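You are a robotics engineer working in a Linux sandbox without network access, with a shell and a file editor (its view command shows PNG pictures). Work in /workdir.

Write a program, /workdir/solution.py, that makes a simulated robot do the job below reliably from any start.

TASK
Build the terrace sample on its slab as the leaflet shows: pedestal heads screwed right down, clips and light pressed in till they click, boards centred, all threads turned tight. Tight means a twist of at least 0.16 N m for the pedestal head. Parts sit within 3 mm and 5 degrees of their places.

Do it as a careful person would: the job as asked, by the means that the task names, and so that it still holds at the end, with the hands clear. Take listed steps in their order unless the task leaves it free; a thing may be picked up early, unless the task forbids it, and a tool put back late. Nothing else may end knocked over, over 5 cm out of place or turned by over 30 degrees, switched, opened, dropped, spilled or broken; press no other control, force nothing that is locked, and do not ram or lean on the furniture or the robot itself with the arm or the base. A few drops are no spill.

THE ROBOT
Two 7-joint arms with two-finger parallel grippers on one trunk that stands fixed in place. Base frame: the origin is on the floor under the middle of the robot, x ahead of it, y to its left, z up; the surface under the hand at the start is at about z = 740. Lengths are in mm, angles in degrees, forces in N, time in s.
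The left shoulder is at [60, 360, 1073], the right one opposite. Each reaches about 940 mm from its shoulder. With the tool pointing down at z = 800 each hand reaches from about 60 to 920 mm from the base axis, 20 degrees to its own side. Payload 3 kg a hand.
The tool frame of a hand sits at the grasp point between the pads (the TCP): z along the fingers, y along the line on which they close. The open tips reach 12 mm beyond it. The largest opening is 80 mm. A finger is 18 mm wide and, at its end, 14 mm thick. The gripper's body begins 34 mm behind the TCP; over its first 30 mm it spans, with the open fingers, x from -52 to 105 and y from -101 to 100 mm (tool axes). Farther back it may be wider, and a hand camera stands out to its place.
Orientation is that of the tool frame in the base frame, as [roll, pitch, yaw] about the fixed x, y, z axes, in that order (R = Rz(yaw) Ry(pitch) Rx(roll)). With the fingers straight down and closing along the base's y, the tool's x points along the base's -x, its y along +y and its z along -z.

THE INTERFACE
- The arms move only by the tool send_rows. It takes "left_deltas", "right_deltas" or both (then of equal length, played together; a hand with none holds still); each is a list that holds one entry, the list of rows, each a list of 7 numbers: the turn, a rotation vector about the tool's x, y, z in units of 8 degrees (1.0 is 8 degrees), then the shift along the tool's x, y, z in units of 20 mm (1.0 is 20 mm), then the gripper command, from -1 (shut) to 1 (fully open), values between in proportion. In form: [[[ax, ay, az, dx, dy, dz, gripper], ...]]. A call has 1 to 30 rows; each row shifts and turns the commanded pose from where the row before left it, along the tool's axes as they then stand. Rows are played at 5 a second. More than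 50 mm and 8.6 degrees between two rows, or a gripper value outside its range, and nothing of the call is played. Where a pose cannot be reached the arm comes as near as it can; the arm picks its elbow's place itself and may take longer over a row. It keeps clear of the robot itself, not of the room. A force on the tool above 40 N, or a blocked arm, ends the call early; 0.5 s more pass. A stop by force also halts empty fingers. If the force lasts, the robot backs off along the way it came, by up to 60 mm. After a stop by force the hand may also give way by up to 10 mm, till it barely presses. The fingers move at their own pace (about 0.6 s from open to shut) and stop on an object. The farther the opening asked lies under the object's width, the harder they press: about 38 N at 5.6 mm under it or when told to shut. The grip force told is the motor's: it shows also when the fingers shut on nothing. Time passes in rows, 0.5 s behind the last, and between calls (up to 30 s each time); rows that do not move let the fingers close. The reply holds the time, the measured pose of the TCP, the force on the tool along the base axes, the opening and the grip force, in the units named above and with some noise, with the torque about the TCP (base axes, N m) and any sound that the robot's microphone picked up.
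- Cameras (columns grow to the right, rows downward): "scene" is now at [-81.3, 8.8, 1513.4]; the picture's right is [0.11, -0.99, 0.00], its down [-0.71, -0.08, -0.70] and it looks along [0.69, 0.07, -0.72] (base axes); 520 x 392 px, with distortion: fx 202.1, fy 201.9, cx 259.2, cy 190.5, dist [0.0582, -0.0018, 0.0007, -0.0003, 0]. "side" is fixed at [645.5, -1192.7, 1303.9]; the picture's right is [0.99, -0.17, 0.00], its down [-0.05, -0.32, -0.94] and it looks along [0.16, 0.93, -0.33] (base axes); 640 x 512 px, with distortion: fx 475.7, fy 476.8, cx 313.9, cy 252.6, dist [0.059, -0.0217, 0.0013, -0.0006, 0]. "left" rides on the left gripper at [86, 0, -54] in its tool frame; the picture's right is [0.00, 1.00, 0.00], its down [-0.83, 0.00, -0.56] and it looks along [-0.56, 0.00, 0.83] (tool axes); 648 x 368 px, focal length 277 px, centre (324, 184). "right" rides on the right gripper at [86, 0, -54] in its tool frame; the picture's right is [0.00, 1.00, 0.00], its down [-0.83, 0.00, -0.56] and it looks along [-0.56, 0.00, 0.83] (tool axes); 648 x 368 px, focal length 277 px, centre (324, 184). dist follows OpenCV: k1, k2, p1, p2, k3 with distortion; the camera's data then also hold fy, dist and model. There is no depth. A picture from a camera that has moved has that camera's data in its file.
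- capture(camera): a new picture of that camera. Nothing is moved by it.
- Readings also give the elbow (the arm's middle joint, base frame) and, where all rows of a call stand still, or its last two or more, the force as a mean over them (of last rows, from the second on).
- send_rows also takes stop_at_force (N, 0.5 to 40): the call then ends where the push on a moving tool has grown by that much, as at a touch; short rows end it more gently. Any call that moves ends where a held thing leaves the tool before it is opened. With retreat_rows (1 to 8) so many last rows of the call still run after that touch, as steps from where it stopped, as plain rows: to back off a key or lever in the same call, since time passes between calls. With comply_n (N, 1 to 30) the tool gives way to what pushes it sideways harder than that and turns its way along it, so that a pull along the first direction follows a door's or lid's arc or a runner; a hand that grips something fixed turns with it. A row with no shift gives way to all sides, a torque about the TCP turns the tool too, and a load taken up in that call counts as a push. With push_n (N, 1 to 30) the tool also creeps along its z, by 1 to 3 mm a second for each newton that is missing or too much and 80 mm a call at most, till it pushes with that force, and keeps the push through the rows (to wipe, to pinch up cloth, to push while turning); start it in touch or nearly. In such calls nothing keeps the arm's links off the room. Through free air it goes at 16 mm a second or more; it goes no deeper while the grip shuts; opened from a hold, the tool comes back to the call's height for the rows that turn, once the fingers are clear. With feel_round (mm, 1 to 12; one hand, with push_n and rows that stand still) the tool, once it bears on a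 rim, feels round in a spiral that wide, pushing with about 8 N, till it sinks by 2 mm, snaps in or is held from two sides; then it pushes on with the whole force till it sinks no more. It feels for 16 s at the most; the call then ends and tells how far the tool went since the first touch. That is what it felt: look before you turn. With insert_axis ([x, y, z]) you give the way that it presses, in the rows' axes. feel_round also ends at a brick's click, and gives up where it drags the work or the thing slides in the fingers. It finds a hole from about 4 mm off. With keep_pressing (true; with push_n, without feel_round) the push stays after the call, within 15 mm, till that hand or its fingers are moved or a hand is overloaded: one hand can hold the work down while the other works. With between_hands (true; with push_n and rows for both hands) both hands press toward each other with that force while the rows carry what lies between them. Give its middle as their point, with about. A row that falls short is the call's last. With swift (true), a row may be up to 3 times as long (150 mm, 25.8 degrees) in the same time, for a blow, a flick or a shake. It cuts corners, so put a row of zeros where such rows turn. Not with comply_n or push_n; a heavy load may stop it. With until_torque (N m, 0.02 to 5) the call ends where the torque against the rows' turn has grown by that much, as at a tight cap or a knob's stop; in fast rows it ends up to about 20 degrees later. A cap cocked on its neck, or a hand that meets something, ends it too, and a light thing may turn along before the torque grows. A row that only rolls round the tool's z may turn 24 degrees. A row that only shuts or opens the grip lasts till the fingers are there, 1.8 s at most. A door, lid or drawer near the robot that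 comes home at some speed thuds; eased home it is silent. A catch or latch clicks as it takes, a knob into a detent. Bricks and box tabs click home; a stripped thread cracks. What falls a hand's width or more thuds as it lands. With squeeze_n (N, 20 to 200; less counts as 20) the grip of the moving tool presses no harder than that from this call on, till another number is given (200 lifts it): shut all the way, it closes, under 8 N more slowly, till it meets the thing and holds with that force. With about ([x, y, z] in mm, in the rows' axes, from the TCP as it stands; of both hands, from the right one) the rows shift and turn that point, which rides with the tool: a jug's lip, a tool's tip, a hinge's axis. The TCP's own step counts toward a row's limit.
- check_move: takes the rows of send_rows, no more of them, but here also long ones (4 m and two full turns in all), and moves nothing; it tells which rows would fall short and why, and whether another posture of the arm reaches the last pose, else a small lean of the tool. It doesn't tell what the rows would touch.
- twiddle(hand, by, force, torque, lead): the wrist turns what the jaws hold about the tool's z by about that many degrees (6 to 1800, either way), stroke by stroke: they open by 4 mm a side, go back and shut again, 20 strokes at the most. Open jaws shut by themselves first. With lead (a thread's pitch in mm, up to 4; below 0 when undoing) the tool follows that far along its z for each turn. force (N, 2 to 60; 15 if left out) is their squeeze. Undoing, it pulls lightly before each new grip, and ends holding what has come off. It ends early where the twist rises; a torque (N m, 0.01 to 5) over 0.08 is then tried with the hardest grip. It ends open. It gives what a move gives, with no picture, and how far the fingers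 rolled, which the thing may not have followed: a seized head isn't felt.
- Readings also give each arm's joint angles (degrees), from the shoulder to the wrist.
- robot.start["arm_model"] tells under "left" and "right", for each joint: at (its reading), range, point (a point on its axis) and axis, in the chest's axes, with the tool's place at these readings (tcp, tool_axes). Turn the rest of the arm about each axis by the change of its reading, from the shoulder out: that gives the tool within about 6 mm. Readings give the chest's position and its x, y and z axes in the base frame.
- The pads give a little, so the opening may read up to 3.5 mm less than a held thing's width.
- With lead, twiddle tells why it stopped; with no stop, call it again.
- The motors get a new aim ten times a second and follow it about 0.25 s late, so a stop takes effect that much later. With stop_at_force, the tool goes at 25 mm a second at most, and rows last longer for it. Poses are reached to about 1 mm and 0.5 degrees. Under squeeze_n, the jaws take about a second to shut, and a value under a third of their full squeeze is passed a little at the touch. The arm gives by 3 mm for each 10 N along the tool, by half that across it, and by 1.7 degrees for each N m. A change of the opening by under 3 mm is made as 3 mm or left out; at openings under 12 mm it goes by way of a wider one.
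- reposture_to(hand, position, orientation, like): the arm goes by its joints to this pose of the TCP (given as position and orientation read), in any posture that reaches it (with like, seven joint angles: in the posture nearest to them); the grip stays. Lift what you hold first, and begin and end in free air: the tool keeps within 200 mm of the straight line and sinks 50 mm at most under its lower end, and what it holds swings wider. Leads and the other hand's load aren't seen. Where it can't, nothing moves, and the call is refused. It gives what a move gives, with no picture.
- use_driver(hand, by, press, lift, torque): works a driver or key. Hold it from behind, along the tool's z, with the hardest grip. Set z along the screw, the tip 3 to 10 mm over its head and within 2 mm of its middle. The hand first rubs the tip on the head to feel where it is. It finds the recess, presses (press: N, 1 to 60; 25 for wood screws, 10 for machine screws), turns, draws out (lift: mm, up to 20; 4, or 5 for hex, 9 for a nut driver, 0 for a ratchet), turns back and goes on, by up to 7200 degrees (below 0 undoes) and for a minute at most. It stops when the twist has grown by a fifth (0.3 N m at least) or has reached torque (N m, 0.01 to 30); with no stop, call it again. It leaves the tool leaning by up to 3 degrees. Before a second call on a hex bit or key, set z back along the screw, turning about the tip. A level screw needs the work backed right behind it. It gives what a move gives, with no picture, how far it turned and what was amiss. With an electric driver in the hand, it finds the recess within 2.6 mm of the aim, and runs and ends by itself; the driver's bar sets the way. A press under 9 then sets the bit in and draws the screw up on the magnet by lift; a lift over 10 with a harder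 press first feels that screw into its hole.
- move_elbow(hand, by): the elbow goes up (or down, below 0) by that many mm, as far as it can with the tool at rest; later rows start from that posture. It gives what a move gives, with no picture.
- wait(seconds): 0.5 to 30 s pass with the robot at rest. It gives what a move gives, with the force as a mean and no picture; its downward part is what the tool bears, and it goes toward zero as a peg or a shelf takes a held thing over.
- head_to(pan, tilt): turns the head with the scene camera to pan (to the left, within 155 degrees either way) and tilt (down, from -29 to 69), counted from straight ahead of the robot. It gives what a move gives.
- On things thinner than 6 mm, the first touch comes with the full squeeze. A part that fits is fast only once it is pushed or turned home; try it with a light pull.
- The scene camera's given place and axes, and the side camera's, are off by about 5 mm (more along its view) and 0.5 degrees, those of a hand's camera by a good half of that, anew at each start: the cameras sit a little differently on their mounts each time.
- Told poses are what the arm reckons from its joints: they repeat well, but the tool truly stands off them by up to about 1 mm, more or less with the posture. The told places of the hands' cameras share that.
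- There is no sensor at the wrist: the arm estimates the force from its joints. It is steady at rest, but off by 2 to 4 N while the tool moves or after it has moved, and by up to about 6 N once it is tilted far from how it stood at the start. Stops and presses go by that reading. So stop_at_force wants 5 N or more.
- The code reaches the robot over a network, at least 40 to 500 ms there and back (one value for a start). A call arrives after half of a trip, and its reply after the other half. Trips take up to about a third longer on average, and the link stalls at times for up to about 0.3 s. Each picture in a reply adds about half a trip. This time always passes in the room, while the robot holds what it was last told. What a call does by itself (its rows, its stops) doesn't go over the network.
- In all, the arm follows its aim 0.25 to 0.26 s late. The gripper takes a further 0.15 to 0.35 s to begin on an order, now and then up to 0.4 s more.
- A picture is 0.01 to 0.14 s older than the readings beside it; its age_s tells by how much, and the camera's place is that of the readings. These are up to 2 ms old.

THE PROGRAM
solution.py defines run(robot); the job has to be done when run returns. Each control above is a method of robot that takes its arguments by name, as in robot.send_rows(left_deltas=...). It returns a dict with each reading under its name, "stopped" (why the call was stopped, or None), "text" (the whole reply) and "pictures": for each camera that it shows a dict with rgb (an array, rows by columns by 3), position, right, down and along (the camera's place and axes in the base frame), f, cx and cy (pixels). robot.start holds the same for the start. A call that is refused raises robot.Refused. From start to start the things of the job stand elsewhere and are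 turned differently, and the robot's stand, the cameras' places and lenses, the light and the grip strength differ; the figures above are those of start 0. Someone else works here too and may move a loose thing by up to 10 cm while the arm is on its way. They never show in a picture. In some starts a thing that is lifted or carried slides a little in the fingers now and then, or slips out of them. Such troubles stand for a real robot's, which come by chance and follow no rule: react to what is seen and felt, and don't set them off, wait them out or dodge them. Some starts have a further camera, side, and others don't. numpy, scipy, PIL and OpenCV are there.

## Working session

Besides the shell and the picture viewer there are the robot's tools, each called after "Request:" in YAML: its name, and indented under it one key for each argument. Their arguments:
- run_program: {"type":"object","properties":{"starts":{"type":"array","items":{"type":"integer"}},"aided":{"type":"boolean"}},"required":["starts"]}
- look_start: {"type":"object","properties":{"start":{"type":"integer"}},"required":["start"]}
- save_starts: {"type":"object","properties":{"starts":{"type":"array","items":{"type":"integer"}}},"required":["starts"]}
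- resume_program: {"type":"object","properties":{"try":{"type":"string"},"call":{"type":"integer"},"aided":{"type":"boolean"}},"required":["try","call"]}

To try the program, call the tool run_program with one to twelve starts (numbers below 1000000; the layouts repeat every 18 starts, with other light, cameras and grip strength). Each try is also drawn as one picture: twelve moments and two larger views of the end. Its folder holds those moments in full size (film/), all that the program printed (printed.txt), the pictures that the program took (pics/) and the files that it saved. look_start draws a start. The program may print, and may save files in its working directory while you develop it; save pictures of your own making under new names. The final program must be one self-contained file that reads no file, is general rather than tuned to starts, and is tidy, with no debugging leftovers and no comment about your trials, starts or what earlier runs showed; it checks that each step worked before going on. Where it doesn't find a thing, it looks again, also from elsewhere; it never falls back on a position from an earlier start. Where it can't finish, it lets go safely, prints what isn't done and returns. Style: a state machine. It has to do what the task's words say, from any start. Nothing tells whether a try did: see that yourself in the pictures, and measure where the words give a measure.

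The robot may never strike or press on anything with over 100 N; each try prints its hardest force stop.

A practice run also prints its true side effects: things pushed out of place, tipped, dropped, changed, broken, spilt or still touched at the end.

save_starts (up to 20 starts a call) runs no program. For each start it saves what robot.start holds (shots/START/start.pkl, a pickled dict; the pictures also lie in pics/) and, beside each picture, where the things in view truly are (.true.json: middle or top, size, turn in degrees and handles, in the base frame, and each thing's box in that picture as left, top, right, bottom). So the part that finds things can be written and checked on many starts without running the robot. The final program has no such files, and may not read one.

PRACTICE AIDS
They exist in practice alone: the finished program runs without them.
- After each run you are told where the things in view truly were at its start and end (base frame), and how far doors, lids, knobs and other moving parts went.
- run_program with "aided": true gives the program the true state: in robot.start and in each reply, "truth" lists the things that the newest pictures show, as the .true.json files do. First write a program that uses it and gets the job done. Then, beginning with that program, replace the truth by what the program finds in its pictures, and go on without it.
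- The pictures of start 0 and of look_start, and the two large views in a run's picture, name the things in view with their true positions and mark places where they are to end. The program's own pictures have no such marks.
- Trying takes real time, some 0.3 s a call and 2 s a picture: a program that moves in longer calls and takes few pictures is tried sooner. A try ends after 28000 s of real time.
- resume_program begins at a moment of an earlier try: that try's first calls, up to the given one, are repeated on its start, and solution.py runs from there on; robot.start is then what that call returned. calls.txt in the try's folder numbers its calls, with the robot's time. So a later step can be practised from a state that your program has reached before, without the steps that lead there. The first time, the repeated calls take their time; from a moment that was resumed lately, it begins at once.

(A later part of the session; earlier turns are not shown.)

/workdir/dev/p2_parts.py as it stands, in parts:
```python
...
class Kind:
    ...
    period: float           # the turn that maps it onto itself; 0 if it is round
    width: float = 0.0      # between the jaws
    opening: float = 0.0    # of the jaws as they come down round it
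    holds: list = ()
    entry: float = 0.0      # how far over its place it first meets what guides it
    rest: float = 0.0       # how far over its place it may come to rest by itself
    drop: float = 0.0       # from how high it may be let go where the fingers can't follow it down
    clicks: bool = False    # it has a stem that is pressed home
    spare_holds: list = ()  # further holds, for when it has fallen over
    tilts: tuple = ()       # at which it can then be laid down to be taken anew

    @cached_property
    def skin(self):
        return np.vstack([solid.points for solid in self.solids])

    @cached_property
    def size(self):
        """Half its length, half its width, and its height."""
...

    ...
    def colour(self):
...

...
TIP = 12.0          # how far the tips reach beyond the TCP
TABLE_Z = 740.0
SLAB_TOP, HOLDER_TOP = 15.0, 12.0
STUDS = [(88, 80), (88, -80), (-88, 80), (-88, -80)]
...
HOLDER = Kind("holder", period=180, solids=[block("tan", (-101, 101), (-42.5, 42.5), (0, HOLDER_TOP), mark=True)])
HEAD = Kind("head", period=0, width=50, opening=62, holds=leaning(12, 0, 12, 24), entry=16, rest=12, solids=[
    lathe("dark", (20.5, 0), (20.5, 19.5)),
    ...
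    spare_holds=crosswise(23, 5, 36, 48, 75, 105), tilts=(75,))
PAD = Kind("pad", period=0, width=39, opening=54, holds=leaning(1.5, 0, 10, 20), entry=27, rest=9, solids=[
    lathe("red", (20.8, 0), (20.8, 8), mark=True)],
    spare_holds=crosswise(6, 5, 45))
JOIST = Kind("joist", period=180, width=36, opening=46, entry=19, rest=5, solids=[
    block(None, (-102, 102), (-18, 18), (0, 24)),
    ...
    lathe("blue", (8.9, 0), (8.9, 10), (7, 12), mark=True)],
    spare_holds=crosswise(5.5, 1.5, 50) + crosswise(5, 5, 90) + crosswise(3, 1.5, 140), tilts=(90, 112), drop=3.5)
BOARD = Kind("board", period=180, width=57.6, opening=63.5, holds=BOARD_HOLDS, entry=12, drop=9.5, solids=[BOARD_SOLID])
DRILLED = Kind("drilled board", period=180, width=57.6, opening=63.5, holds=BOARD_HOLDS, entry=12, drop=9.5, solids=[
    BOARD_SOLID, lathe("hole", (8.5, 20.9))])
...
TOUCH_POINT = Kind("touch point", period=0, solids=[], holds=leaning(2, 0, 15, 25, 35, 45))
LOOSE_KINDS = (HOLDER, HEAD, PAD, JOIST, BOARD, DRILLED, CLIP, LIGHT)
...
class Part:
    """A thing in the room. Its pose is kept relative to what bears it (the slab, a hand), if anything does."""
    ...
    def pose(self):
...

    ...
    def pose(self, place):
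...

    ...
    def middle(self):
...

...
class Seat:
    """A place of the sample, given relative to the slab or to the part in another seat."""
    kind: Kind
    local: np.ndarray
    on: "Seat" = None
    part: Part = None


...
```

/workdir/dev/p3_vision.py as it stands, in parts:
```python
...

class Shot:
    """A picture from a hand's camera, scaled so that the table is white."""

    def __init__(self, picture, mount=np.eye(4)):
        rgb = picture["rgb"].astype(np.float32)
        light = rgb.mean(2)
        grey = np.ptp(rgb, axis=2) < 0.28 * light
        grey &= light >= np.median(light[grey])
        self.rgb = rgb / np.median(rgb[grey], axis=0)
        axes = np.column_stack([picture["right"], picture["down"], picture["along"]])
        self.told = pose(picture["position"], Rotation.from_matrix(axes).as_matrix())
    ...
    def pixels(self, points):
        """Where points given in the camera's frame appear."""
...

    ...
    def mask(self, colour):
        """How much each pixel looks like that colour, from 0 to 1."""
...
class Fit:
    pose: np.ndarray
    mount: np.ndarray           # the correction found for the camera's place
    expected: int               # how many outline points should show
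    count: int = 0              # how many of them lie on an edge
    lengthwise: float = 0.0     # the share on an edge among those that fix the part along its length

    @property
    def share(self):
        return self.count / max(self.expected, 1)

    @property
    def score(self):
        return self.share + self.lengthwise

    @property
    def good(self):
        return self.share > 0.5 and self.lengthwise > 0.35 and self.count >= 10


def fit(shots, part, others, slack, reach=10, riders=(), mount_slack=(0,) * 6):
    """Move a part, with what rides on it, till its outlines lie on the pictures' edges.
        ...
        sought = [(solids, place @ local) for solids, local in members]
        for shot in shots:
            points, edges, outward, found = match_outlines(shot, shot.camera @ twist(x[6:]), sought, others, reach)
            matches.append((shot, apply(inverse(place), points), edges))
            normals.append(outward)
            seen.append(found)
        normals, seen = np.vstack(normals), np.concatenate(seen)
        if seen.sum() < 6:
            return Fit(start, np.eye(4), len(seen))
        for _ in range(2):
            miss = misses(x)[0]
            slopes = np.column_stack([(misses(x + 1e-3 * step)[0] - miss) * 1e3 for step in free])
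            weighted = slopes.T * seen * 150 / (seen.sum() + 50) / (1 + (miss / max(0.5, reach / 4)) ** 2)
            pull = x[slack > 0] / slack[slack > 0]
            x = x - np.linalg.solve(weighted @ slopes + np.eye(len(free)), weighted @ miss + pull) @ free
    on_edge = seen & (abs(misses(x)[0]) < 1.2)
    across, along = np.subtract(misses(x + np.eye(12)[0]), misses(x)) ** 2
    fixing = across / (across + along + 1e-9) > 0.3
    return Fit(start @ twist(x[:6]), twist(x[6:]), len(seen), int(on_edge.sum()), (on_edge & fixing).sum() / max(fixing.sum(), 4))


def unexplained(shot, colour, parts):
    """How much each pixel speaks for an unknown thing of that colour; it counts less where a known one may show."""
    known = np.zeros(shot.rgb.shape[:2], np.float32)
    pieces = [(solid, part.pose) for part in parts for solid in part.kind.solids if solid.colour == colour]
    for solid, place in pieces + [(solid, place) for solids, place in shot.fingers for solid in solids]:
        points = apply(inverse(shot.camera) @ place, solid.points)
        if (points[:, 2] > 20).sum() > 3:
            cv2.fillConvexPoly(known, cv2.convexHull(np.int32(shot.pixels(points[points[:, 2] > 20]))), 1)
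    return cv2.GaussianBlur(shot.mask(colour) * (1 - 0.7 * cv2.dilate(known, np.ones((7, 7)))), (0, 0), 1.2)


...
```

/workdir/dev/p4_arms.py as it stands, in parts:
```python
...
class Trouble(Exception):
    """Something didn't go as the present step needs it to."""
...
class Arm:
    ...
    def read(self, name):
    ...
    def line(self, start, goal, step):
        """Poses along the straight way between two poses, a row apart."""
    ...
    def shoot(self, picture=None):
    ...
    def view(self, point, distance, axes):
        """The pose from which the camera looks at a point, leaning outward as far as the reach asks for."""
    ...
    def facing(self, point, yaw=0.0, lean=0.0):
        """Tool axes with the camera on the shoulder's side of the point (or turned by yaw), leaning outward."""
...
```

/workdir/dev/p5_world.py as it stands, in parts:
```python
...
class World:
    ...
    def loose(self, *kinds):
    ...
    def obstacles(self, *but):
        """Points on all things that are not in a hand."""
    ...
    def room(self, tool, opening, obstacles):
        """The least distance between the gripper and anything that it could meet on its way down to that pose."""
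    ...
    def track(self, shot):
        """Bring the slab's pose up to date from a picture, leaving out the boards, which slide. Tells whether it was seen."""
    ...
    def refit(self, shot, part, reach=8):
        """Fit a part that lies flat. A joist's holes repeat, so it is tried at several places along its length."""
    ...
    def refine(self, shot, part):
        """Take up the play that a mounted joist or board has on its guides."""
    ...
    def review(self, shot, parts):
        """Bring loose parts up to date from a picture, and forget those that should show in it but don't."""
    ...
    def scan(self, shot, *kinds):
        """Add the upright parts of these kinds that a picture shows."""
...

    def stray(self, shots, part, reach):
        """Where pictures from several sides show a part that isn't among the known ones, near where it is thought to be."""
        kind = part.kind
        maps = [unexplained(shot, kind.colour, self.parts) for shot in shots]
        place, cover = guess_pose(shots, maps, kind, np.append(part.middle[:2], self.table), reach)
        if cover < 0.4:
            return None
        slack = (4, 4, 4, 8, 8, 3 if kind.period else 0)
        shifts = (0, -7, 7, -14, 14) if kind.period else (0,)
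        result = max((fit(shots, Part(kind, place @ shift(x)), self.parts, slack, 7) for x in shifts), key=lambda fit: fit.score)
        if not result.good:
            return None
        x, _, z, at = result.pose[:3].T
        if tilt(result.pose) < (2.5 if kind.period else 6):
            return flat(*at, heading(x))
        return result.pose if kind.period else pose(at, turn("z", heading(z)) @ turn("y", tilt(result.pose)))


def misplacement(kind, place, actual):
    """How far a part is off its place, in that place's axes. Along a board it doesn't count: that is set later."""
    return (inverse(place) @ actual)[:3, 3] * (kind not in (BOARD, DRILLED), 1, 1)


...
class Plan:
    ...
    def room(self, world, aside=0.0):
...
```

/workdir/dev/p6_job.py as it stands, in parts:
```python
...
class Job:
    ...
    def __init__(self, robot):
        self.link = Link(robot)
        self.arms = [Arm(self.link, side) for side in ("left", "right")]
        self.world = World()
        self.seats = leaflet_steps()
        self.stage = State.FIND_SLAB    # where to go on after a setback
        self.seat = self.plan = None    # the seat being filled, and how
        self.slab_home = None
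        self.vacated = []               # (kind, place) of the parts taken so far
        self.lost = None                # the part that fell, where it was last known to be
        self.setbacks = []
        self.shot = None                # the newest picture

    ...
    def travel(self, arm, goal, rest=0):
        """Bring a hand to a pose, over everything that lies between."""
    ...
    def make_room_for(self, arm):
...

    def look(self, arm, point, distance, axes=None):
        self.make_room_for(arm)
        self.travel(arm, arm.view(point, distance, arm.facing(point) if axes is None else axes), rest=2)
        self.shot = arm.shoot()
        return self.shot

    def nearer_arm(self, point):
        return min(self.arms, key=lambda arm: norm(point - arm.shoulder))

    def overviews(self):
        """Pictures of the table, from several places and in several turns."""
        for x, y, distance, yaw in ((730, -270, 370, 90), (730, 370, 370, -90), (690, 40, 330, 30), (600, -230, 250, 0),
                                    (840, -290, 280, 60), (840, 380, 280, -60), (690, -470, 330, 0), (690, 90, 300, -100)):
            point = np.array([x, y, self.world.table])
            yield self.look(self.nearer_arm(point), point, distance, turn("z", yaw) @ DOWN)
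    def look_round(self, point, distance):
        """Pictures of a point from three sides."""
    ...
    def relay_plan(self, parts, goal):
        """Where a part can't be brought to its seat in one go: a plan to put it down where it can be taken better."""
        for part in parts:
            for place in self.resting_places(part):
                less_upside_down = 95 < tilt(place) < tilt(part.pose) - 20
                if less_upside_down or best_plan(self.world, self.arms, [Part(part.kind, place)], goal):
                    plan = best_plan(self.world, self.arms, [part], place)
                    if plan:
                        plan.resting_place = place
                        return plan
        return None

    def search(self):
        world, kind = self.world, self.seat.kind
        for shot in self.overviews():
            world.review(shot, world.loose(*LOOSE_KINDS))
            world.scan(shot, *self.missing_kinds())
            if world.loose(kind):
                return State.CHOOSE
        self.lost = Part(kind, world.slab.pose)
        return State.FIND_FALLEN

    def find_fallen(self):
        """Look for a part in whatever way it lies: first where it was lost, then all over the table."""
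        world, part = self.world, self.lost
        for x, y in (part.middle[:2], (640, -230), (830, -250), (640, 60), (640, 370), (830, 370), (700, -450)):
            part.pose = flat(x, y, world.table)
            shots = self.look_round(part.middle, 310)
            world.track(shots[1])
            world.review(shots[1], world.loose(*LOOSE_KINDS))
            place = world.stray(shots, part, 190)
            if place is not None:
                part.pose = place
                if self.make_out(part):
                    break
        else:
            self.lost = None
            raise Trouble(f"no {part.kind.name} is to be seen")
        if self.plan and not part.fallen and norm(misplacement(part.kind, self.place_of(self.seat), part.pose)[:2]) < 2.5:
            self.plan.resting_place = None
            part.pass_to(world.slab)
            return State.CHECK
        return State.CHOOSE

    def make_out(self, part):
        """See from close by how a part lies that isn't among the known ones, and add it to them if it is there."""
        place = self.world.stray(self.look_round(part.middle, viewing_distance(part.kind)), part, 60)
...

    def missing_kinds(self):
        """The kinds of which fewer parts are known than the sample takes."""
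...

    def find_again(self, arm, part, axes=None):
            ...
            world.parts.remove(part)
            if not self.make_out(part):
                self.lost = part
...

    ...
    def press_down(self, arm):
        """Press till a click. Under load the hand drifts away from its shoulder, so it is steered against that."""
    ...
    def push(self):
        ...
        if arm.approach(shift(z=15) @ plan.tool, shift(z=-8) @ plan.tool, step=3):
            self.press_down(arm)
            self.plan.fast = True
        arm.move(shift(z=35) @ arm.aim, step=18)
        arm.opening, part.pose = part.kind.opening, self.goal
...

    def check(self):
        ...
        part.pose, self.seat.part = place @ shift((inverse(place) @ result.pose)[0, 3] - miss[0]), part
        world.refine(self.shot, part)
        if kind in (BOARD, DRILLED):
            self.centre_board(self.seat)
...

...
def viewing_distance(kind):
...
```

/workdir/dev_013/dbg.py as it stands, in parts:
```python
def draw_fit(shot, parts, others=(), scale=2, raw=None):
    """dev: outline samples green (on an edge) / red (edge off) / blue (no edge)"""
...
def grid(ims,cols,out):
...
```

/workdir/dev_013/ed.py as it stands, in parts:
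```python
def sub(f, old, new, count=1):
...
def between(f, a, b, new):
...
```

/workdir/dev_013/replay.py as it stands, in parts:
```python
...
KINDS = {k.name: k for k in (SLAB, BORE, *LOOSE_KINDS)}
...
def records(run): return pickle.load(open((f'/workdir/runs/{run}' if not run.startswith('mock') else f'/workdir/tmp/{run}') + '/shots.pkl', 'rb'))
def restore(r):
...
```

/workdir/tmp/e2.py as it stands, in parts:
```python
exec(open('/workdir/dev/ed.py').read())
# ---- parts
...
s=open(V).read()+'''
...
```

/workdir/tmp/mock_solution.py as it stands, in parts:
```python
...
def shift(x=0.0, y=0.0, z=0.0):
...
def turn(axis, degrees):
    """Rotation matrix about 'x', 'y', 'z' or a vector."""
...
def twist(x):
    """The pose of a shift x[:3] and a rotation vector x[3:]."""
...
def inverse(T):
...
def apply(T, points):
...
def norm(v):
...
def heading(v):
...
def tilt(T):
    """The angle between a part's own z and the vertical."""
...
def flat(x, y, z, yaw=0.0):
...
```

View /workdir/tmp/v.png

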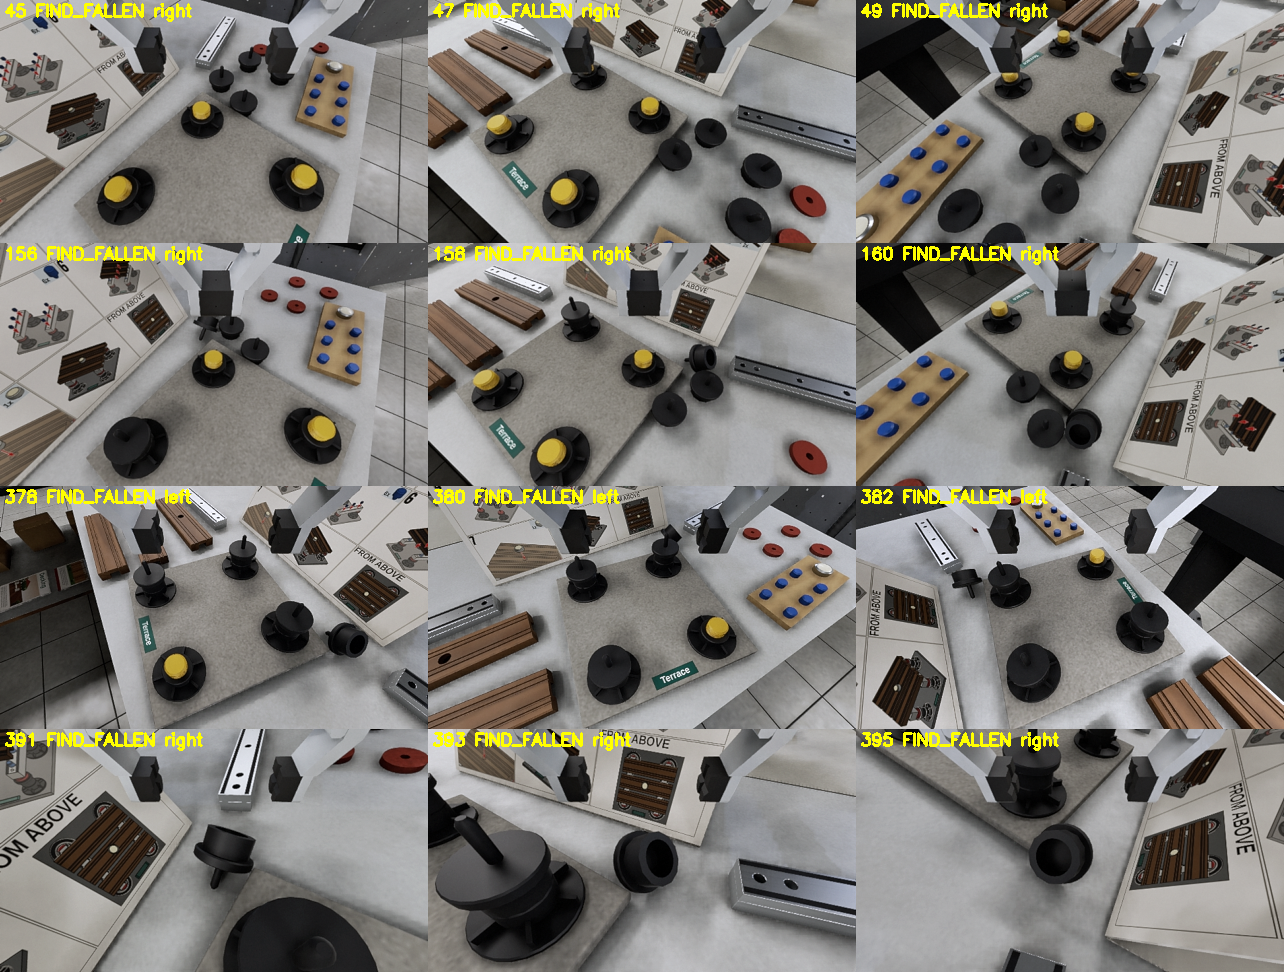

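```bash
cd /workdir; cat dev/dbg.py; cat > dev/fallen_test.py <<'E'
exec(open('/workdir/dev/replay.py').read())
from functools import lru_cache
R = lru_cache(None)(records)
CASES = eval(open('/workdir/dev/fallen_cases.txt').read())
def load(case):
    run, calls, kind, around, reach, true = case
    rs = [next(r for r in R(run) if r['call'] >= c) for c in calls]
    got = [restore(r) for r in rs]
    return [g[0] for g in got], got[-1][1], KINDS[kind], rs
if __name__ == '__main__':
    pick = [int(a) for a in sys.argv[1:]] or range(len(CASES)); ims = []
    for i in pick:
        case = CASES[i]; shots, w, kind, rs = load(case); t = time.time()
        part = Part(kind, flat(*case[3], w.table)); place = w.stray(shots, part, case[4])
        if place is None: print(i, kind.name, 'NONE', 'true', case[5], '%.1fs' % (time.time() - t)); continue
        part.pose = place; s = part.skin; r = fit(shots, part, w.parts, (0.01,) * 3 + (0,) * 3, 2)
        print(i, kind.name, (s.max(0) + s.min(0)) / 2, 'tilt %.0f' % tilt(place), 'low %.1f' % (s[:, 2].min() - w.table), 'share %.2f' % r.share, 'true', case[5], '%.1fs' % (time.time() - t))
        for sh in shots[:3]:
            im = draw_fit(sh, [part], scale=1); u, v = sh.pixels(apply(inverse(sh.camera), part.middle)); H, W = im.shape[:2]
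            u, v = W - u, H - v; h = 40 if kind.size[0] < 12 else 70 if kind.size[0] < 50 else 150
            ims.append(cv2.resize(cv2.getRectSubPix(im, (2 * h, 2 * h), (float(u), float(v))), (140, 140)))
    if ims: grid(ims, 9, '/workdir/tmp/v.png')
E
cat > dev/fallen_cases.txt <<'E'
[('015_start9', (45, 47, 49), 'head', (747, -25), 190, (727, -99, 0)),
 ('015_start9', (156, 158, 160), 'head', (770, -28), 190, (847, -96, 132)),
 ('015_start9', (258, 260, 262), 'head', (663, 82), 190, (697, 29, 0)),
 ('015_start9', (378, 380, 382), 'head', (698, 65), 190, (837, -95, 132)),
 ('015_start9', (391, 393, 395), 'head', (837, -95), 60, (837, -95, 132)),
 ('015_start9', (403, 405, 407), 'head', (837, -95), 60, (837, -95, 132)),
 ('015_start9', (57, 59, 61), 'head', (640, -230), 190, (727, -99, 0)),
 ('014_start9', (314, 316, 318), 'clip', (632, -111), 190, (672, -82, 90)),
 ('014_start9', (320, 322, 324), 'clip', (672, -82), 60, (672, -82, 90)),
]
E
python3 dev/fallen_test.py
```

```text
def draw_fit(shot, parts, others=(), scale=2, raw=None):
    """dev: outline samples green (on an edge) / red (edge off) / blue (no edge)"""
    im = cv2.resize(np.uint8(np.clip(shot.rgb*170,0,255))[:,:,::-1], None, fx=scale, fy=scale, interpolation=cv2.INTER_CUBIC)
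    for part in parts:
        rest=[(o.kind.solids,o.pose) for o in [*others,*parts] if o is not part]
        for colour,points,pixels,normals in visible_outlines(shot,shot.camera,[(part.kind.solids,part.pose)],rest):
            off,seen=find_edges(shot,colour,pixels,normals,2)
            for p,o,s in zip(pixels,off,seen):
                cv2.circle(im,tuple(np.round((p+.5)*scale-.5).astype(int).tolist()),1,(255,120,0) if not s else (0,255,0) if abs(o)<.9 else (0,0,255),-1)
    return im[::-1,::-1].copy()
def grid(ims,cols,out):
    ims=list(ims)
    while len(ims)%cols: ims.append(ims[0]*0)
    cv2.imwrite(out,np.vstack([np.hstack(ims[i:i+cols]) for i in range(0,len(ims),cols)]))
0 head [727.8 -97.6 757.4] tilt 144 low -10.3 share 0.55 true (727, -99, 0) 0.6s
1 head [727.9 -97.7 757.5] tilt 145 low -10.3 share 0.57 true (847, -96, 132) 0.6s
2 head [696.9  28.2 778.9] tilt 0 low 12.7 share 0.96 true (697, 29, 0) 0.6s
3 head NONE true (837, -95, 132) 0.6s
4 head [838.6 -87.3 766. ] tilt 131 low 0.5 share 0.90 true (837, -95, 132) 0.6s
5 head NONE true (837, -95, 132) 0.6s
6 head NONE true (727, -99, 0) 0.6s
7 clip [672.5 -81.5 751.6] tilt 157 low 0.9 share 0.83 true (672, -82, 90) 0.6s
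8 clip [672.6 -81.7 750.8] tilt 174 low 0.7 share 0.72 true (672, -82, 90) 0.6s
```

```bash
cd /workdir; cat > tmp/e3.py <<'E'
exec(open('/workdir/dev/ed.py').read())
between(V, 'def unexplained(', '@@END@@', '') if False else None
s = open(V).read(); s = s[:s.index('def unexplained(')]
s += '''def evidence(shot, colour, parts, table):
    """How much each pixel speaks for an unknown thing of that colour. Where known things may hide one, it is undecided."""
    alike, tall = np.zeros((2, *shot.rgb.shape[:2]), np.float32)
    for solids, place in [(part.kind.solids, part.pose) for part in parts] + shot.fingers:
        for solid in solids:
            points = apply(inverse(shot.camera) @ place, solid.points)
            if (points[:, 2] > 20).sum() > 3:
                hull = cv2.convexHull(np.int32(shot.pixels(points[points[:, 2] > 20])))
                if place[2, 3] + solid.top > table + 30:
                    cv2.fillConvexPoly(tall, hull, UNDECIDED)
                if (solid.colour or "dark") == colour and (solid.colour or place[2, 3] > table + 30):
                    cv2.fillConvexPoly(alike, hull, 1 - UNDECIDED)
    values = np.maximum(shot.mask(colour) * (1 - cv2.dilate(alike, np.ones((7, 7)))), tall)
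    return np.pad(cv2.GaussianBlur(values, (0, 0), 1.2), 1, constant_values=UNDECIDED)


def guess_poses(shots, maps, kind, around, reach):
    """Poses near a place, however tilted, in which a part fills out what the maps show; the likeliest first.

    Many random poses are each improved by random steps, which get smaller from round to round.
    """
    def cover(points):
        for shot, values in zip(shots, maps):
            pixels = np.rint(shot.pixels(apply(inverse(shot.camera), points))).astype(int) + 1
            yield values[pixels[..., 1].clip(0, values.shape[0] - 1), pixels[..., 0].clip(0, values.shape[1] - 1)]

    chance, tries, steps = np.random.default_rng(0), 200, 10
    model = np.vstack([solid.points for solid in kind.solids if solid.colour == kind.colour])
    centre, extent = model.mean(0), np.ptp(model, axis=0).clip(15)
    model = chance.choice(model, 80) - centre
    model = np.vstack([model, model * (1 + 12 / extent)])
    cloud = around + chance.uniform((-reach, -reach, 0), (reach, reach, 130), (200000, 3))
    odds = np.prod(list(cover(cloud)), axis=0, dtype=float) ** 3 * (cloud[:, 0] > TABLE_FRONT) + 1e-12
    middles = chance.choice(cloud, tries, p=odds / odds.sum())
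    steepest = 180 if kind.tilts else 45 if kind.period else 90
    turns = Rotation.from_euler("ZYZ", chance.uniform(0, (360, steepest, 360), (tries, 3)), degrees=True).as_matrix()
    for spread in np.geomspace(1, 0.06, 24):
        moves = chance.normal(size=(2, tries, steps, 3)) * spread * chance.random((2, tries, steps, 1))
        moves[:, :, 0] = 0
        middles = middles[:, None] + (moves[0] * extent / 2) @ turns.transpose(0, 2, 1)
        turns = turns[:, None] @ Rotation.from_rotvec(moves[1].reshape(-1, 3)).as_matrix().reshape(tries, steps, 3, 3)
        points = middles[:, :, None] + model @ turns.transpose(0, 1, 3, 2)
        inner, outer = np.mean(list(cover(points)), axis=0).reshape(tries, steps, 2, -1).mean(3).transpose(2, 0, 1)
        sunk = (around[2] - points[:, :, :80, 2].min(2)).clip(0)
        scores = inner - 0.5 * outer - 0.02 * sunk - (turns[..., 2, 2] < math.cos(math.radians(steepest)))
        best = np.arange(tries), scores.argmax(1)
        middles, turns, scores = middles[best], turns[best], scores[best]
    found = []
    for index in np.argsort(-scores):
        place = pose(middles[index], turns[index]) @ pose(-centre)
        if scores[index] > 0.25 and all(norm((place - other)[:3, 2:] * (20, 1)) > 12 for other in found):
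            found.append(place)
    return found
'''
s = s.replace('''

class Shot:''', '''UNDECIDED = 0.4     # what a hidden pixel counts for


class Shot:''', 1)
open(V, 'w').write(s)
sub(P, 'TABLE_Z = 740.0\n', 'TABLE_Z, TABLE_FRONT = 740.0, 480.0\n')
between(W, '    def stray(', '        x, _, z, at = result', '''    def stray(self, shots, part, reach):
        """Where pictures from several sides show a part that isn't among the known ones, near where it is thought to be."""
        kind = part.kind
        maps = [evidence(shot, kind.colour, self.parts, self.table) for shot in shots]
        places = guess_poses(shots, maps, kind, np.append(part.middle[:2], self.table), reach)[:10]
        slack = (4, 4, 4, 8, 8, 3 if kind.period else 0)
        results = [fit(shots, Part(kind, place), self.parts, slack, 7) for place in places]
        if DEBUG: print([(np.int32(r.pose[:3, 3]).tolist(), int(tilt(r.pose)), round(r.share, 2), r.expected) for r in results])
        result = max(results, key=lambda result: result.count / (result.expected + 10), default=None)
        if not (result and result.good):
            return None
''')
E
cat dev/ed.py; python3 tmp/e3.py; sed -i 's/^R = lru_cache/DEBUG = len(sys.argv) > 1\nR = lru_cache/' dev/fallen_test.py; python3 dev/fallen_test.py
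```

```text
def sub(f, old, new, count=1):
    s=open(f).read(); assert s.count(old)>=1, (f, old); open(f,'w').write(s.replace(old,new,count))
def between(f, a, b, new):
    s=open(f).read(); i=s.index(a); j=s.index(b,i); open(f,'w').write(s[:i]+new+s[j:])
G,P,V,A,W,J=[f'/workdir/dev/{n}.py' for n in('p1_geometry','p2_parts','p3_vision','p4_arms','p5_world','p6_job')]
0 head [726.7 -98.9 765.2] tilt 0 low -1.0 share 0.77 true (727, -99, 0) 1.9s
1 head [726.9 -98.4 765.8] tilt 0 low -0.5 share 0.78 true (847, -96, 132) 1.9s
2 head [696.8  28.2 779. ] tilt 0 low 12.8 share 0.96 true (697, 29, 0) 1.8s
3 head NONE true (837, -95, 132) 1.8s
4 head [838.6 -87.3 766. ] tilt 131 low 0.5 share 0.90 true (837, -95, 132) 1.8s
5 head [838.6 -87.5 766.2] tilt 131 low 0.6 share 0.88 true (837, -95, 132) 1.8s
6 head [724.2 -99.1 757.6] tilt 139 low -9.4 share 0.70 true (727, -99, 0) 1.9s
7 clip [672.3 -81.6 751.8] tilt 162 low 1.2 share 0.91 true (672, -82, 90) 1.8s
8 clip [672.7 -81.1 748.1] tilt 91 low -0.7 share 0.91 true (672, -82, 90) 1.8s
```

```bash
cd /workdir; grep -n "def evidence\|def guess_poses\|DEBUG" dev/p*.py; python3 dev/fallen_test.py 0 1 3 6 7 8 | cut -c1-420
```

```text
dev/p3_vision.py:237:def evidence(shot, colour, parts, table):
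dev/p3_vision.py:253:def guess_poses(shots, maps, kind, around, reach):
dev/p5_world.py:152:        if DEBUG: print([(np.int32(r.pose[:3, 3]).tolist(), int(tilt(r.pose)), round(r.share, 2), r.expected) for r in results])
[([736, -76, 769], 106, 0.11, 113), ([746, -92, 769], 106, 0.18, 122), ([744, -108, 772], 108, 0.27, 127), ([734, -111, 771], 122, 0.28, 108), ([717, -75, 765], 99, 0.28, 115), ([750, -90, 763], 94, 0.21, 120), ([726, -98, 738], 1, 0.78, 133), ([716, -111, 764], 109, 0.34, 113), ([718, -88, 771], 138, 0.52, 99), ([726, -74, 765], 99, 0.22, 123)]
0 head [726.7 -98.9 765.2] tilt 0 low -1.0 share 0.77 true (727, -99, 0) 1.9s
[([748, -86, 762], 94, 0.15, 123), ([728, -75, 765], 98, 0.18, 141), ([735, -76, 769], 110, 0.15, 97), ([738, -109, 773], 125, 0.39, 114), ([726, -98, 739], 1, 0.76, 135), ([736, -95, 772], 144, 0.59, 95), ([720, -74, 766], 101, 0.3, 114), ([715, -111, 763], 100, 0.31, 109), ([731, -112, 770], 123, 0.38, 113), ([713, -91, 767], 110, 0.39, 118)]
1 head [726.9 -98.4 765.8] tilt 0 low -0.5 share 0.78 true (847, -96, 132) 1.9s
[([809, -87, 758], 61, 0.16, 120), ([821, -78, 767], 95, 0.27, 105), ([805, -83, 775], 82, 0.28, 120), ([850, -92, 745], 33, 0.46, 112), ([840, -92, 748], 17, 0.39, 114), ([821, -96, 757], 76, 0.33, 121), ([831, -64, 764], 97, 0.25, 112), ([810, -79, 759], 69, 0.18, 114), ([826, -111, 763], 74, 0.2, 127), ([825, -98, 753], 26, 0.16, 125)]
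3 head NONE true (837, -95, 132) 1.9s
[([744, -99, 776], 133, 0.19, 105), ([710, -81, 772], 107, 0.21, 86), ([702, -94, 771], 109, 0.16, 96), ([724, -86, 772], 143, 0.46, 83), ([751, -99, 770], 115, 0.19, 106), ([712, -96, 772], 138, 0.61, 83), ([741, -91, 777], 134, 0.18, 107), ([735, -113, 781], 143, 0.17, 107), ([714, -93, 771], 139, 0.7, 81), ([714, -106, 771], 135, 0.62, 81)]
6 head [724.2 -99.1 757.6] tilt 139 low -9.4 share 0.70 true (727, -99, 0) 1.9s
[([670, -82, 754], 161, 0.9, 42), ([620, -154, 757], 39, 0.73, 52), ([619, -153, 756], 9, 0.82, 49), ([618, -153, 765], 175, 0.77, 53), ([616, -149, 765], 142, 0.69, 55), ([674, -81, 746], 42, 0.73, 48), ([671, -76, 744], 50, 0.7, 44), ([620, -151, 756], 34, 0.77, 52), ([671, -84, 751], 132, 0.73, 37), ([622, -155, 762], 117, 0.44, 45)]
7 clip [672.3 -81.6 751.8] tilt 162 low 1.2 share 0.91 true (672, -82, 90) 1.9s
[([670, -77, 747], 79, 0.85, 85), ([672, -81, 753], 170, 0.64, 64), ([675, -81, 744], 40, 0.43, 86), ([670, -78, 748], 91, 0.89, 76), ([677, -80, 749], 99, 0.46, 76), ([671, -80, 752], 144, 0.7, 63), ([670, -85, 745], 46, 0.32, 91), ([677, -84, 751], 113, 0.37, 73), ([668, -84, 750], 120, 0.39, 72), ([619, -148, 760], 88, 0.72, 74)]
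8 clip [672.7 -81.1 748.1] tilt 91 low -0.7 share 0.91 true (672, -82, 90) 1.9s
```

View /workdir/tmp/v.png

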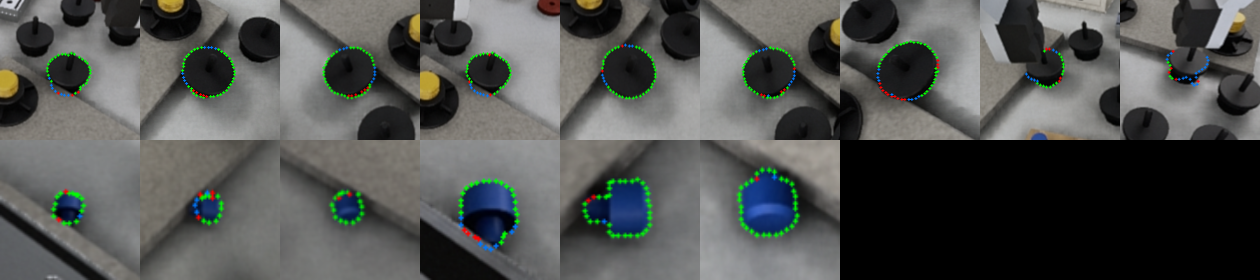

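```bash
cd /workdir; ls shots | head -30 | tr '\n' ' '; python3 - <<'E'
import json,glob,collections
names=collections.Counter()
for f in glob.glob('shots/*/pics/*.true.json')+glob.glob('shots/*/*.true.json'):
    d=json.load(open(f)); d=d if isinstance(d,list) else d.get('things',d)
    for t in d: names[t['name']]+=1
print(names)
E
python3 - <<'E'
import cv2,numpy as np,glob
ims=[]
for s in (0,1,2,3,4,5):
    f=sorted(glob.glob(f'/workdir/shots/{s}/pics/*scene.png'))[0]; im=cv2.imread(f); ims.append(cv2.resize(im[60:260,120:400],None,fx=1.5,fy=1.5,interpolation=cv2.INTER_CUBIC))
cv2.imwrite('/workdir/tmp/v.png',np.vstack([np.hstack(ims[:3]),np.hstack(ims[3:])]))
E
```

```text
0 1 10 11 12 13 14 15 16 17 2 3 4 5 6 7 8 9 Counter({'joist pad': 288, 'pedestal head': 288, 'aluminium joist': 144, 'reeded teak board': 144, 'board clip': 144, 'pedestal slab': 72, 'drilled teak board': 72})
```

View /workdir/tmp/v.png

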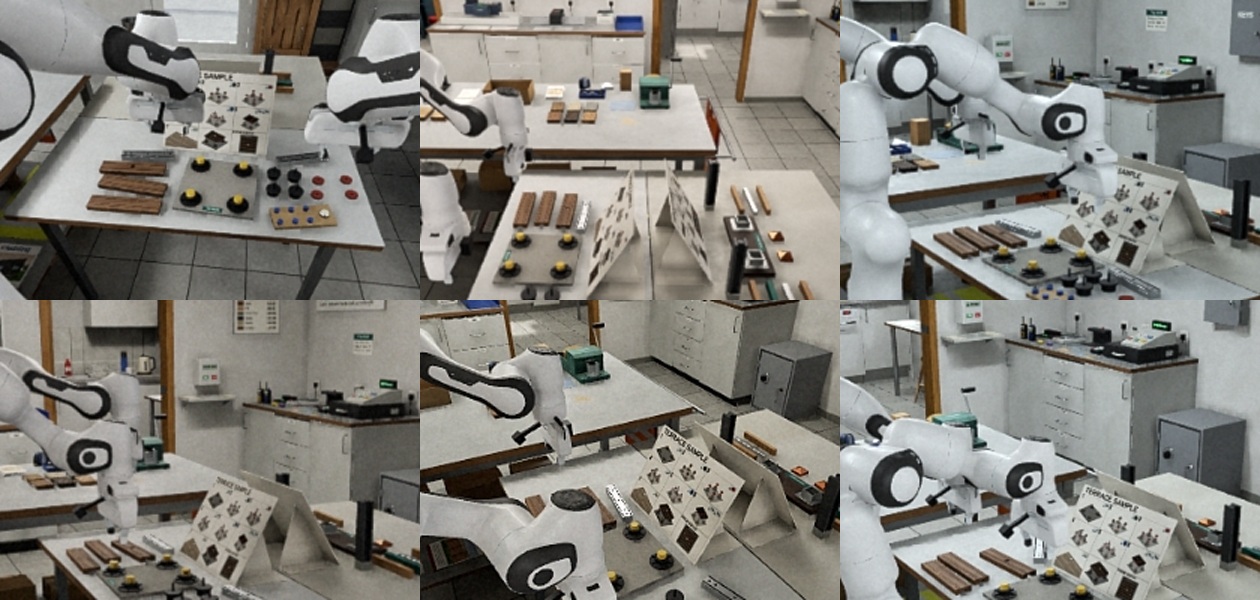

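```bash
cd /workdir; cat > tmp/ortho.py <<'E'
exec(open('/workdir/dev/replay.py').read())
ims=[]
for run in ['013_start9','013_start10','013_start11','013_start12','013_start14','013_start15','013_start16','013_start17']:
    r=[r for r in records(run) if r['state']=='CALIBRATE'][4]; sh,w,_=restore(r)
    xs=np.arange(1100,420,-2.5); ys=np.arange(420,-380,-2.5)
    G=np.stack([*np.meshgrid(xs,ys,indexing='ij'),np.full((len(xs),len(ys)),740.)],-1)
    p=np.float32(sh.pixels(apply(inverse(sh.camera),G))); im=cv2.remap(np.ascontiguousarray(sh.raw[:,:,::-1]),p[...,0],p[...,1],cv2.INTER_LINEAR)
    for x in (500,900,950): cv2.line(im,(0,int((1100-x)/2.5)),(319,int((1100-x)/2.5)),(0,255,255),1)
    for y in (-100,0,100,200,300): cv2.line(im,(int((420-y)/2.5),0),(int((420-y)/2.5),12),(0,0,255),2)
    ims.append(im); print(run,w.slab.at,heading(w.slab.pose[:,0]))
grid(ims,4,'/workdir/tmp/v.png')
E
python3 tmp/ortho.py
```

```text
013_start9 [715.8  62.6 739.8] -8.036871439220976
013_start10 [741.5  60.6 739.6] -0.04711579648673897
013_start11 [743.6  55.3 740.1] -2.9409211593324556
013_start12 [707.9  79.7 739.6] -0.22065677594580863
013_start14 [742.1  54.3 740.1] -2.1729317480129287
013_start15 [747.8  59.5 740.5] 2.5987531343674464
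013_start16 [738.5  55.5 739.4] 1.597978683380354
013_start17 [746.   76.6 739.6] -4.281040988227397
```

View /workdir/tmp/v.png

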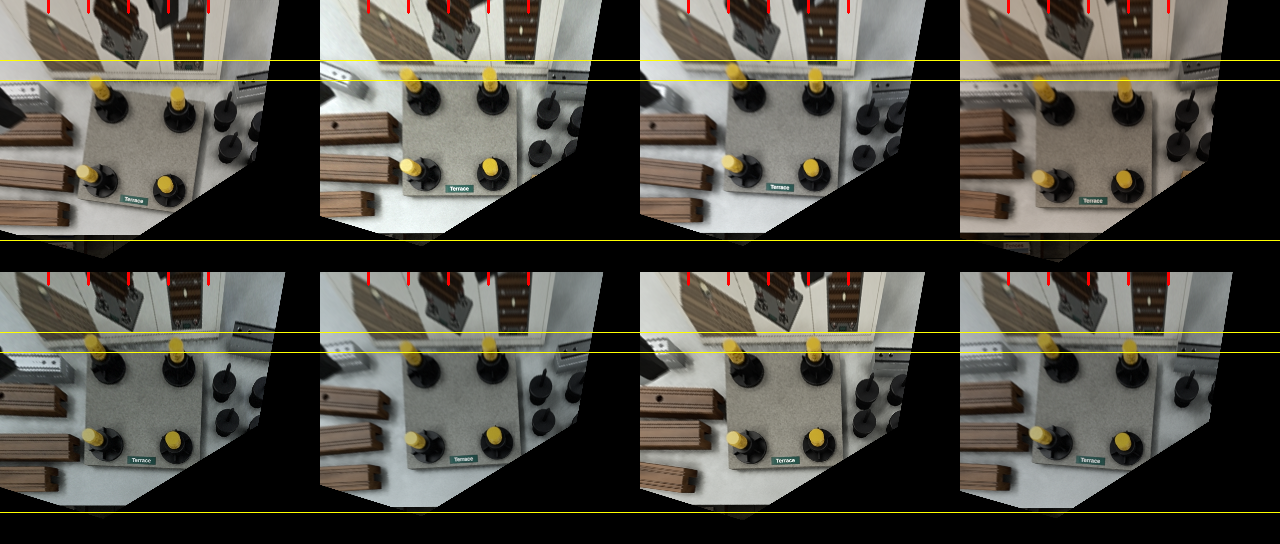

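```bash
cd /workdir; grep -E "fit head at \[ 8[3-5]|^SIGHT|^SEARCH" runs/015_start9/log2.txt | sed -E 's/  +/ /g; s/moved.*\] //' | awk '/^S/{s=$0;next}{print s,$0}' | grep -v "=0.00" | tail -22 | cut -c1-90
cat > tmp/sh2.py <<'E'
exec(open('/workdir/dev/replay.py').read())
import collections
rows=collections.defaultdict(list)
for run in ['013_start9','013_start10','013_start11','013_start12','013_start14','013_start15','013_start16','013_start17']:
    for r in records(run):
        if r['state']=='SIGHT':
            sh,w,p=restore(r); f=w.refit(sh,p,12); rows['SIGHT',p.kind.name].append(f.share)
        if r['state']=='SURVEY':
            sh,w,p=restore(r); n=len(w.parts); w.scan(sh,*LOOSE_KINDS)
            for q in w.parts[n:]: rows['SURVEY',q.kind.name].append(w.refit(sh,q,7).share)
for k,v in sorted(rows.items()): print(k,len(v),np.round(np.sort(v)[:6]*100).astype(int),int(np.median(v)*100))
E
python3 tmp/sh2.py
```

```text
SIGHT  fit head at [ 854.8 -514.2 779.5] 19/133=0.14 L0.16
SIGHT  fit head at [ 852. -186. 739.7] 17/79=0.22 L0.27
SIGHT  fit head at [ 848. -100. 739.7] 29/64=0.45 L0.41
SEARCH  fit head at [ 844. -124. 739.7] 4/29=0.14 L0.16
SIGHT  fit head at [ 850. -102. 739.7] 42/80=0.53 L0.35
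SEARCH  fit head at [ 835.9 -101.5 775. ] 232/262=0.89 L0.89
('SIGHT', 'board') 16 [93 94 94 94 95 95] 95
('SIGHT', 'clip') 48 [100 100 100 100 100 100] 100
('SIGHT', 'drilled board') 8 [95 95 95 95 95 96] 95
('SIGHT', 'head') 32 [78 80 86 88 90 90] 97
('SIGHT', 'joist') 16 [91 92 94 96 96 96] 97
('SIGHT', 'light') 8 [89 90 91 91 92 94] 91
('SIGHT', 'pad') 41 [100 100 100 100 100 100] 100
('SURVEY', 'board') 16 [80 81 82 85 89 95] 95
('SURVEY', 'clip') 33 [ 92 100 100 100 100 100] 100
('SURVEY', 'drilled board') 8 [95 96 96 97 97 97] 96
('SURVEY', 'head') 28 [67 70 71 71 72 73] 89
('SURVEY', 'holder') 6 [58 61 63 73 73 78] 67
('SURVEY', 'joist') 16 [88 93 94 94 95 96] 96
('SURVEY', 'light') 6 [56 61 63 65 67 76] 63
('SURVEY', 'pad') 32 [100 100 100 100 100 100] 100
```

```bash
cd /workdir; cat > tmp/e4.py <<'E'
exec(open('/workdir/dev/ed.py').read())
sub(P, '''    spare_holds: list = ()  # further''', '''    proof: float = 0.5      # the share of its outline that a picture has to show for it to count as seen
    spare_holds: list = ()  # further''')
sub(P, 'entry=16, rest=12, solids', 'entry=16, rest=12, proof=0.62, solids')
sub(P, 'entry=27, rest=9, solids', 'entry=27, rest=9, proof=0.75, solids')
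sub(P, 'entry=19, rest=5, solids', 'entry=19, rest=5, proof=0.62, solids')
sub(P, 'tilts=(90, 112), drop=3.5)', 'tilts=(90, 112), drop=3.5,\n    proof=0.8)')
sub(V, '''    pose: np.ndarray
    mount: np.ndarray  ''', '''    kind: Kind
    pose: np.ndarray
    mount: np.ndarray  ''')
sub(V, 'self.share > 0.5 and self.lengthwise', 'self.share > self.kind.proof and self.lengthwise')
sub(V, 'return Fit(start, np.eye(4), len(seen))', 'return Fit(part.kind, start, np.eye(4), len(seen))')
sub(V, '''    return Fit(start @ twist(x[:6]), twist(x[6:]), len(seen), int(on_edge.sum()), (on_edge & fixing).sum() / max(fixing.sum(), 4))
''', '''    lengthwise = (on_edge & fixing).sum() / max(fixing.sum(), 4)
    return Fit(part.kind, start @ twist(x[:6]), twist(x[6:]), len(seen), int(on_edge.sum()), lengthwise)
''')
between(W, '    def stray(', '\n\ndef misplacement', '''    def guesses(self, shots, part, reach):
        """How a part that isn't among the known ones may lie, near where it is thought to be."""
        maps = [evidence(shot, part.kind.colour, self.parts, self.table) for shot in shots]
        places = guess_poses(shots, maps, part.kind, np.append(part.middle[:2], self.table), reach)
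        return [Part(part.kind, place) for place in places]

    def stray(self, shots, part):
        """The pose of such a part from close pictures, or None if it isn't there."""
        kind = part.kind
        slack = (4, 4, 4, 8, 8, 3 if kind.period else 0)
        results = [fit(shots, guess, self.parts, slack, 7) for guess in self.guesses(shots, part, 50)[:12]]
        result = max(results, key=lambda result: result.count / (result.expected + 10), default=None)
        if result is None or result.share < min(kind.proof, 0.7):
            return None
        shifts = (0, -14, -7, 7, 14) if kind.period else (0,)
        place = max((fit(shots, Part(kind, result.pose @ shift(x)), self.parts, slack, 7) for x in shifts),
                    key=lambda result: result.score).pose
        x, _, z, at = place[:3].T
        if tilt(place) < (2.5 if kind.period else 6):
            return flat(*at, heading(x))
        return place if kind.period else pose(at, turn("z", heading(z)) @ turn("y", tilt(place)))
''')
between(J, '    def look(self', '    def nearer_arm', '''    def look(self, arm, point, distance, axes=None):
        """A picture of a point, from farther off if the hand has no room at that distance."""
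        for further in range(0, 200, 25):
            tool = arm.view(point, distance + further, arm.facing(point) if axes is None else axes)
            if self.world.room(tool, arm.opening, self.world.obstacles()) > 10:
                break
        else:
            raise Trouble(f"the {arm.side} hand has no room to look at {np.round(point)}")
        self.make_room_for(arm)
        self.travel(arm, tool, rest=2)
        self.shot = arm.shoot()
        return self.shot

''')
between(J, '    def find_fallen(', '        if self.plan and not part.fallen', '''    def find_fallen(self):
        """Look for a part in whatever way it lies: first where it was lost, then all over the table."""
        world, part = self.world, self.lost
        for x, y in (part.middle[:2], (640, -230), (800, -270), (640, 60), (640, 370), (800, 390), (700, -450)):
            part.pose = flat(x, y, world.table)
            shots = self.look_round(part.middle, 310)
            world.track(shots[1])
            world.review(shots[1], world.loose(*LOOSE_KINDS))
            guesses = world.guesses(shots, part, 190)
            apart = [guess for index, guess in enumerate(guesses)
                     if all(norm(guess.middle - other.middle) > 45 for other in guesses[:index])]
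            if any(self.make_out(part, guess) for guess in apart[:2]):
                break
        else:
            self.lost = None
            raise Trouble(f"no {part.kind.name} is to be seen")
''')
between(J, '    def make_out(', '    def missing_kinds', '''    def make_out(self, part, guess):
        """See from close by how a part lies that isn't among the known ones, and add it to them if it is there."""
        place = self.world.stray(self.look_round(guess.middle, viewing_distance(part.kind)), guess)
        if place is not None:
            part.pose = place
            self.world.parts.append(part)
        return place is not None

''')
sub(J, 'if not self.make_out(part):', 'if not self.make_out(part, part):')
sub(J, '''        world.scan(shot, *self.missing_kinds())
        if not result.good or part.kind is not kind:
''', '''        world.scan(shot, *self.missing_kinds())
        if not result.good and result.share > 0.35 and not world.loose(kind):
            self.lost = part
        if not result.good or part.kind is not kind:
''')
sub(J, '''            self.press_down(arm)
            self.plan.fast = True
''', '''            self.press_down(arm)
            self.plan.fast = self.link.snaps > 0 or arm.pose[2, 3] < plan.tool[2, 3] + 0.5
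''')
sub(J, '''        world.refine(self.shot, part)
        if kind in (BOARD, DRILLED):''', '''        self.lost = None
        world.refine(self.shot, part)
        if kind in (BOARD, DRILLED):''')
sub(J, '''                    if plan:
                        plan.resting_place = place
''', '''                    if plan:
                        plan.resting_place = place
''')
E
python3 tmp/e4.py
python3 - <<'E'
exec(open('/workdir/dev/ed.py').read())
f='/workdir/dev/fallen_test.py'
sub(f,"place = w.stray(shots, part, case[4])","place = w.stray(shots, part) if case[4] < 100 else None\n        if case[4] >= 100:\n            g = w.guesses(shots, part, 190); print(i, kind.name, 'far', [np.int32(q.middle).tolist() for k, q in enumerate(g) if all(norm(q.middle - o.middle) > 45 for o in g[:k])][:4], 'true', case[5]); continue")
E
python3 dev/fallen_test.py; grep -h "PUSH" -A0 runs/01[23]*/log.txt | head -5; python3 - <<'E'
exec(open('/workdir/dev/replay.py').read())
print(TOUCH_POINT.holds[0].tool(0)[:3,3])
E
```

```text
0 head far [[721, -93, 763], [920, 88, 775], [929, -33, 766], [819, -186, 799]] true (727, -99, 0)
1 head far [[726, -95, 763], [827, -104, 766], [774, -115, 830], [843, -162, 776]] true (847, -96, 132)
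2 head far [[697, 28, 765], [841, -95, 771], [485, 146, 825], [496, 161, 778]] true (697, 29, 0)
3 head far [[830, -91, 769], [503, 134, 777], [517, 269, 809], [760, -90, 821]] true (837, -95, 132)
4 head [838.6 -87.3 766. ] tilt 131 low 0.5 share 0.90 true (837, -95, 132) 1.9s
5 head [838.6 -87.5 766.1] tilt 131 low 0.6 share 0.89 true (837, -95, 132) 2.0s
6 head far [[725, -98, 760], [693, -420, 838], [816, -437, 827], [485, -62, 776]] true (727, -99, 0)
7 clip far [[673, -81, 748], [620, -152, 761], [582, -3, 760], [740, -26, 839]] true (672, -82, 90)
8 clip [672.7 -81.1 748.1] tilt 91 low -0.6 share 0.89 true (672, -82, 90) 2.0s
[498] t830 CHECK>PUSH cpu0.2 light [687.8  54.1 856.1] err [ 0.8  0.1 -3.5] tilt 0.0/0 | slab [687.4  52.6 739.5] err [ 1.4 -0.4 -0. ] dyaw 0.1 tilt 0.0/0
[500] t842 PUSH>CHECK cpu0.1
[-0. -0. 14.]
```

```bash
cd /workdir; cat > tmp/leaf.py <<'E'
exec(open('/workdir/dev/replay.py').read())
for run in ['013_start9','013_start10','013_start12','013_start15','013_start17']:
    rs=[r for r in records(run) if r['state']=='CALIBRATE']; S=[restore(r)[0] for r in (rs[1],rs[4],rs[0],rs[3])]; w=restore(rs[4])[1]
    def warp(sh,foot,lean,yaw):
        s,y=np.meshgrid(np.arange(10,130,2.),np.arange(-90,250,2.),indexing='ij')
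        G=np.stack([foot+s*math.sin(math.radians(lean))+(y-80)*math.tan(math.radians(yaw)),y,740+s*math.cos(math.radians(lean))],-1)
        p=np.float32(sh.pixels(apply(inverse(sh.camera),G))); return cv2.remap(sh.rgb.mean(2),p[...,0],p[...,1],cv2.INTER_LINEAR,borderValue=np.nan)
    best=[]
    for foot in range(890,950,4):
      for lean in range(10,50,3):
        for yaw in (-4,-2,0,2,4):
            I=[warp(s,foot,lean,yaw) for s in S[:2]]; m=np.isfinite(I[0]+I[1])
            if m.sum()>2000: best.append((np.corrcoef(I[0][m],I[1][m])[0,1],foot,lean,yaw))
    print(run,w.slab.at,np.round(max(best),2).tolist())
E
python3 tmp/leaf.py
```

```text
013_start9 [715.8  62.6 739.8] [0.41, 890.0, 34.0, 0.0]
013_start10 [741.5  60.6 739.6] [0.36, 918.0, 10.0, -2.0]
013_start12 [707.9  79.7 739.6] [0.41, 890.0, 49.0, 4.0]
013_start15 [747.8  59.5 740.5] [0.47, 890.0, 43.0, 0.0]
013_start17 [746.   76.6 739.6] [0.52, 890.0, 49.0, -4.0]
```

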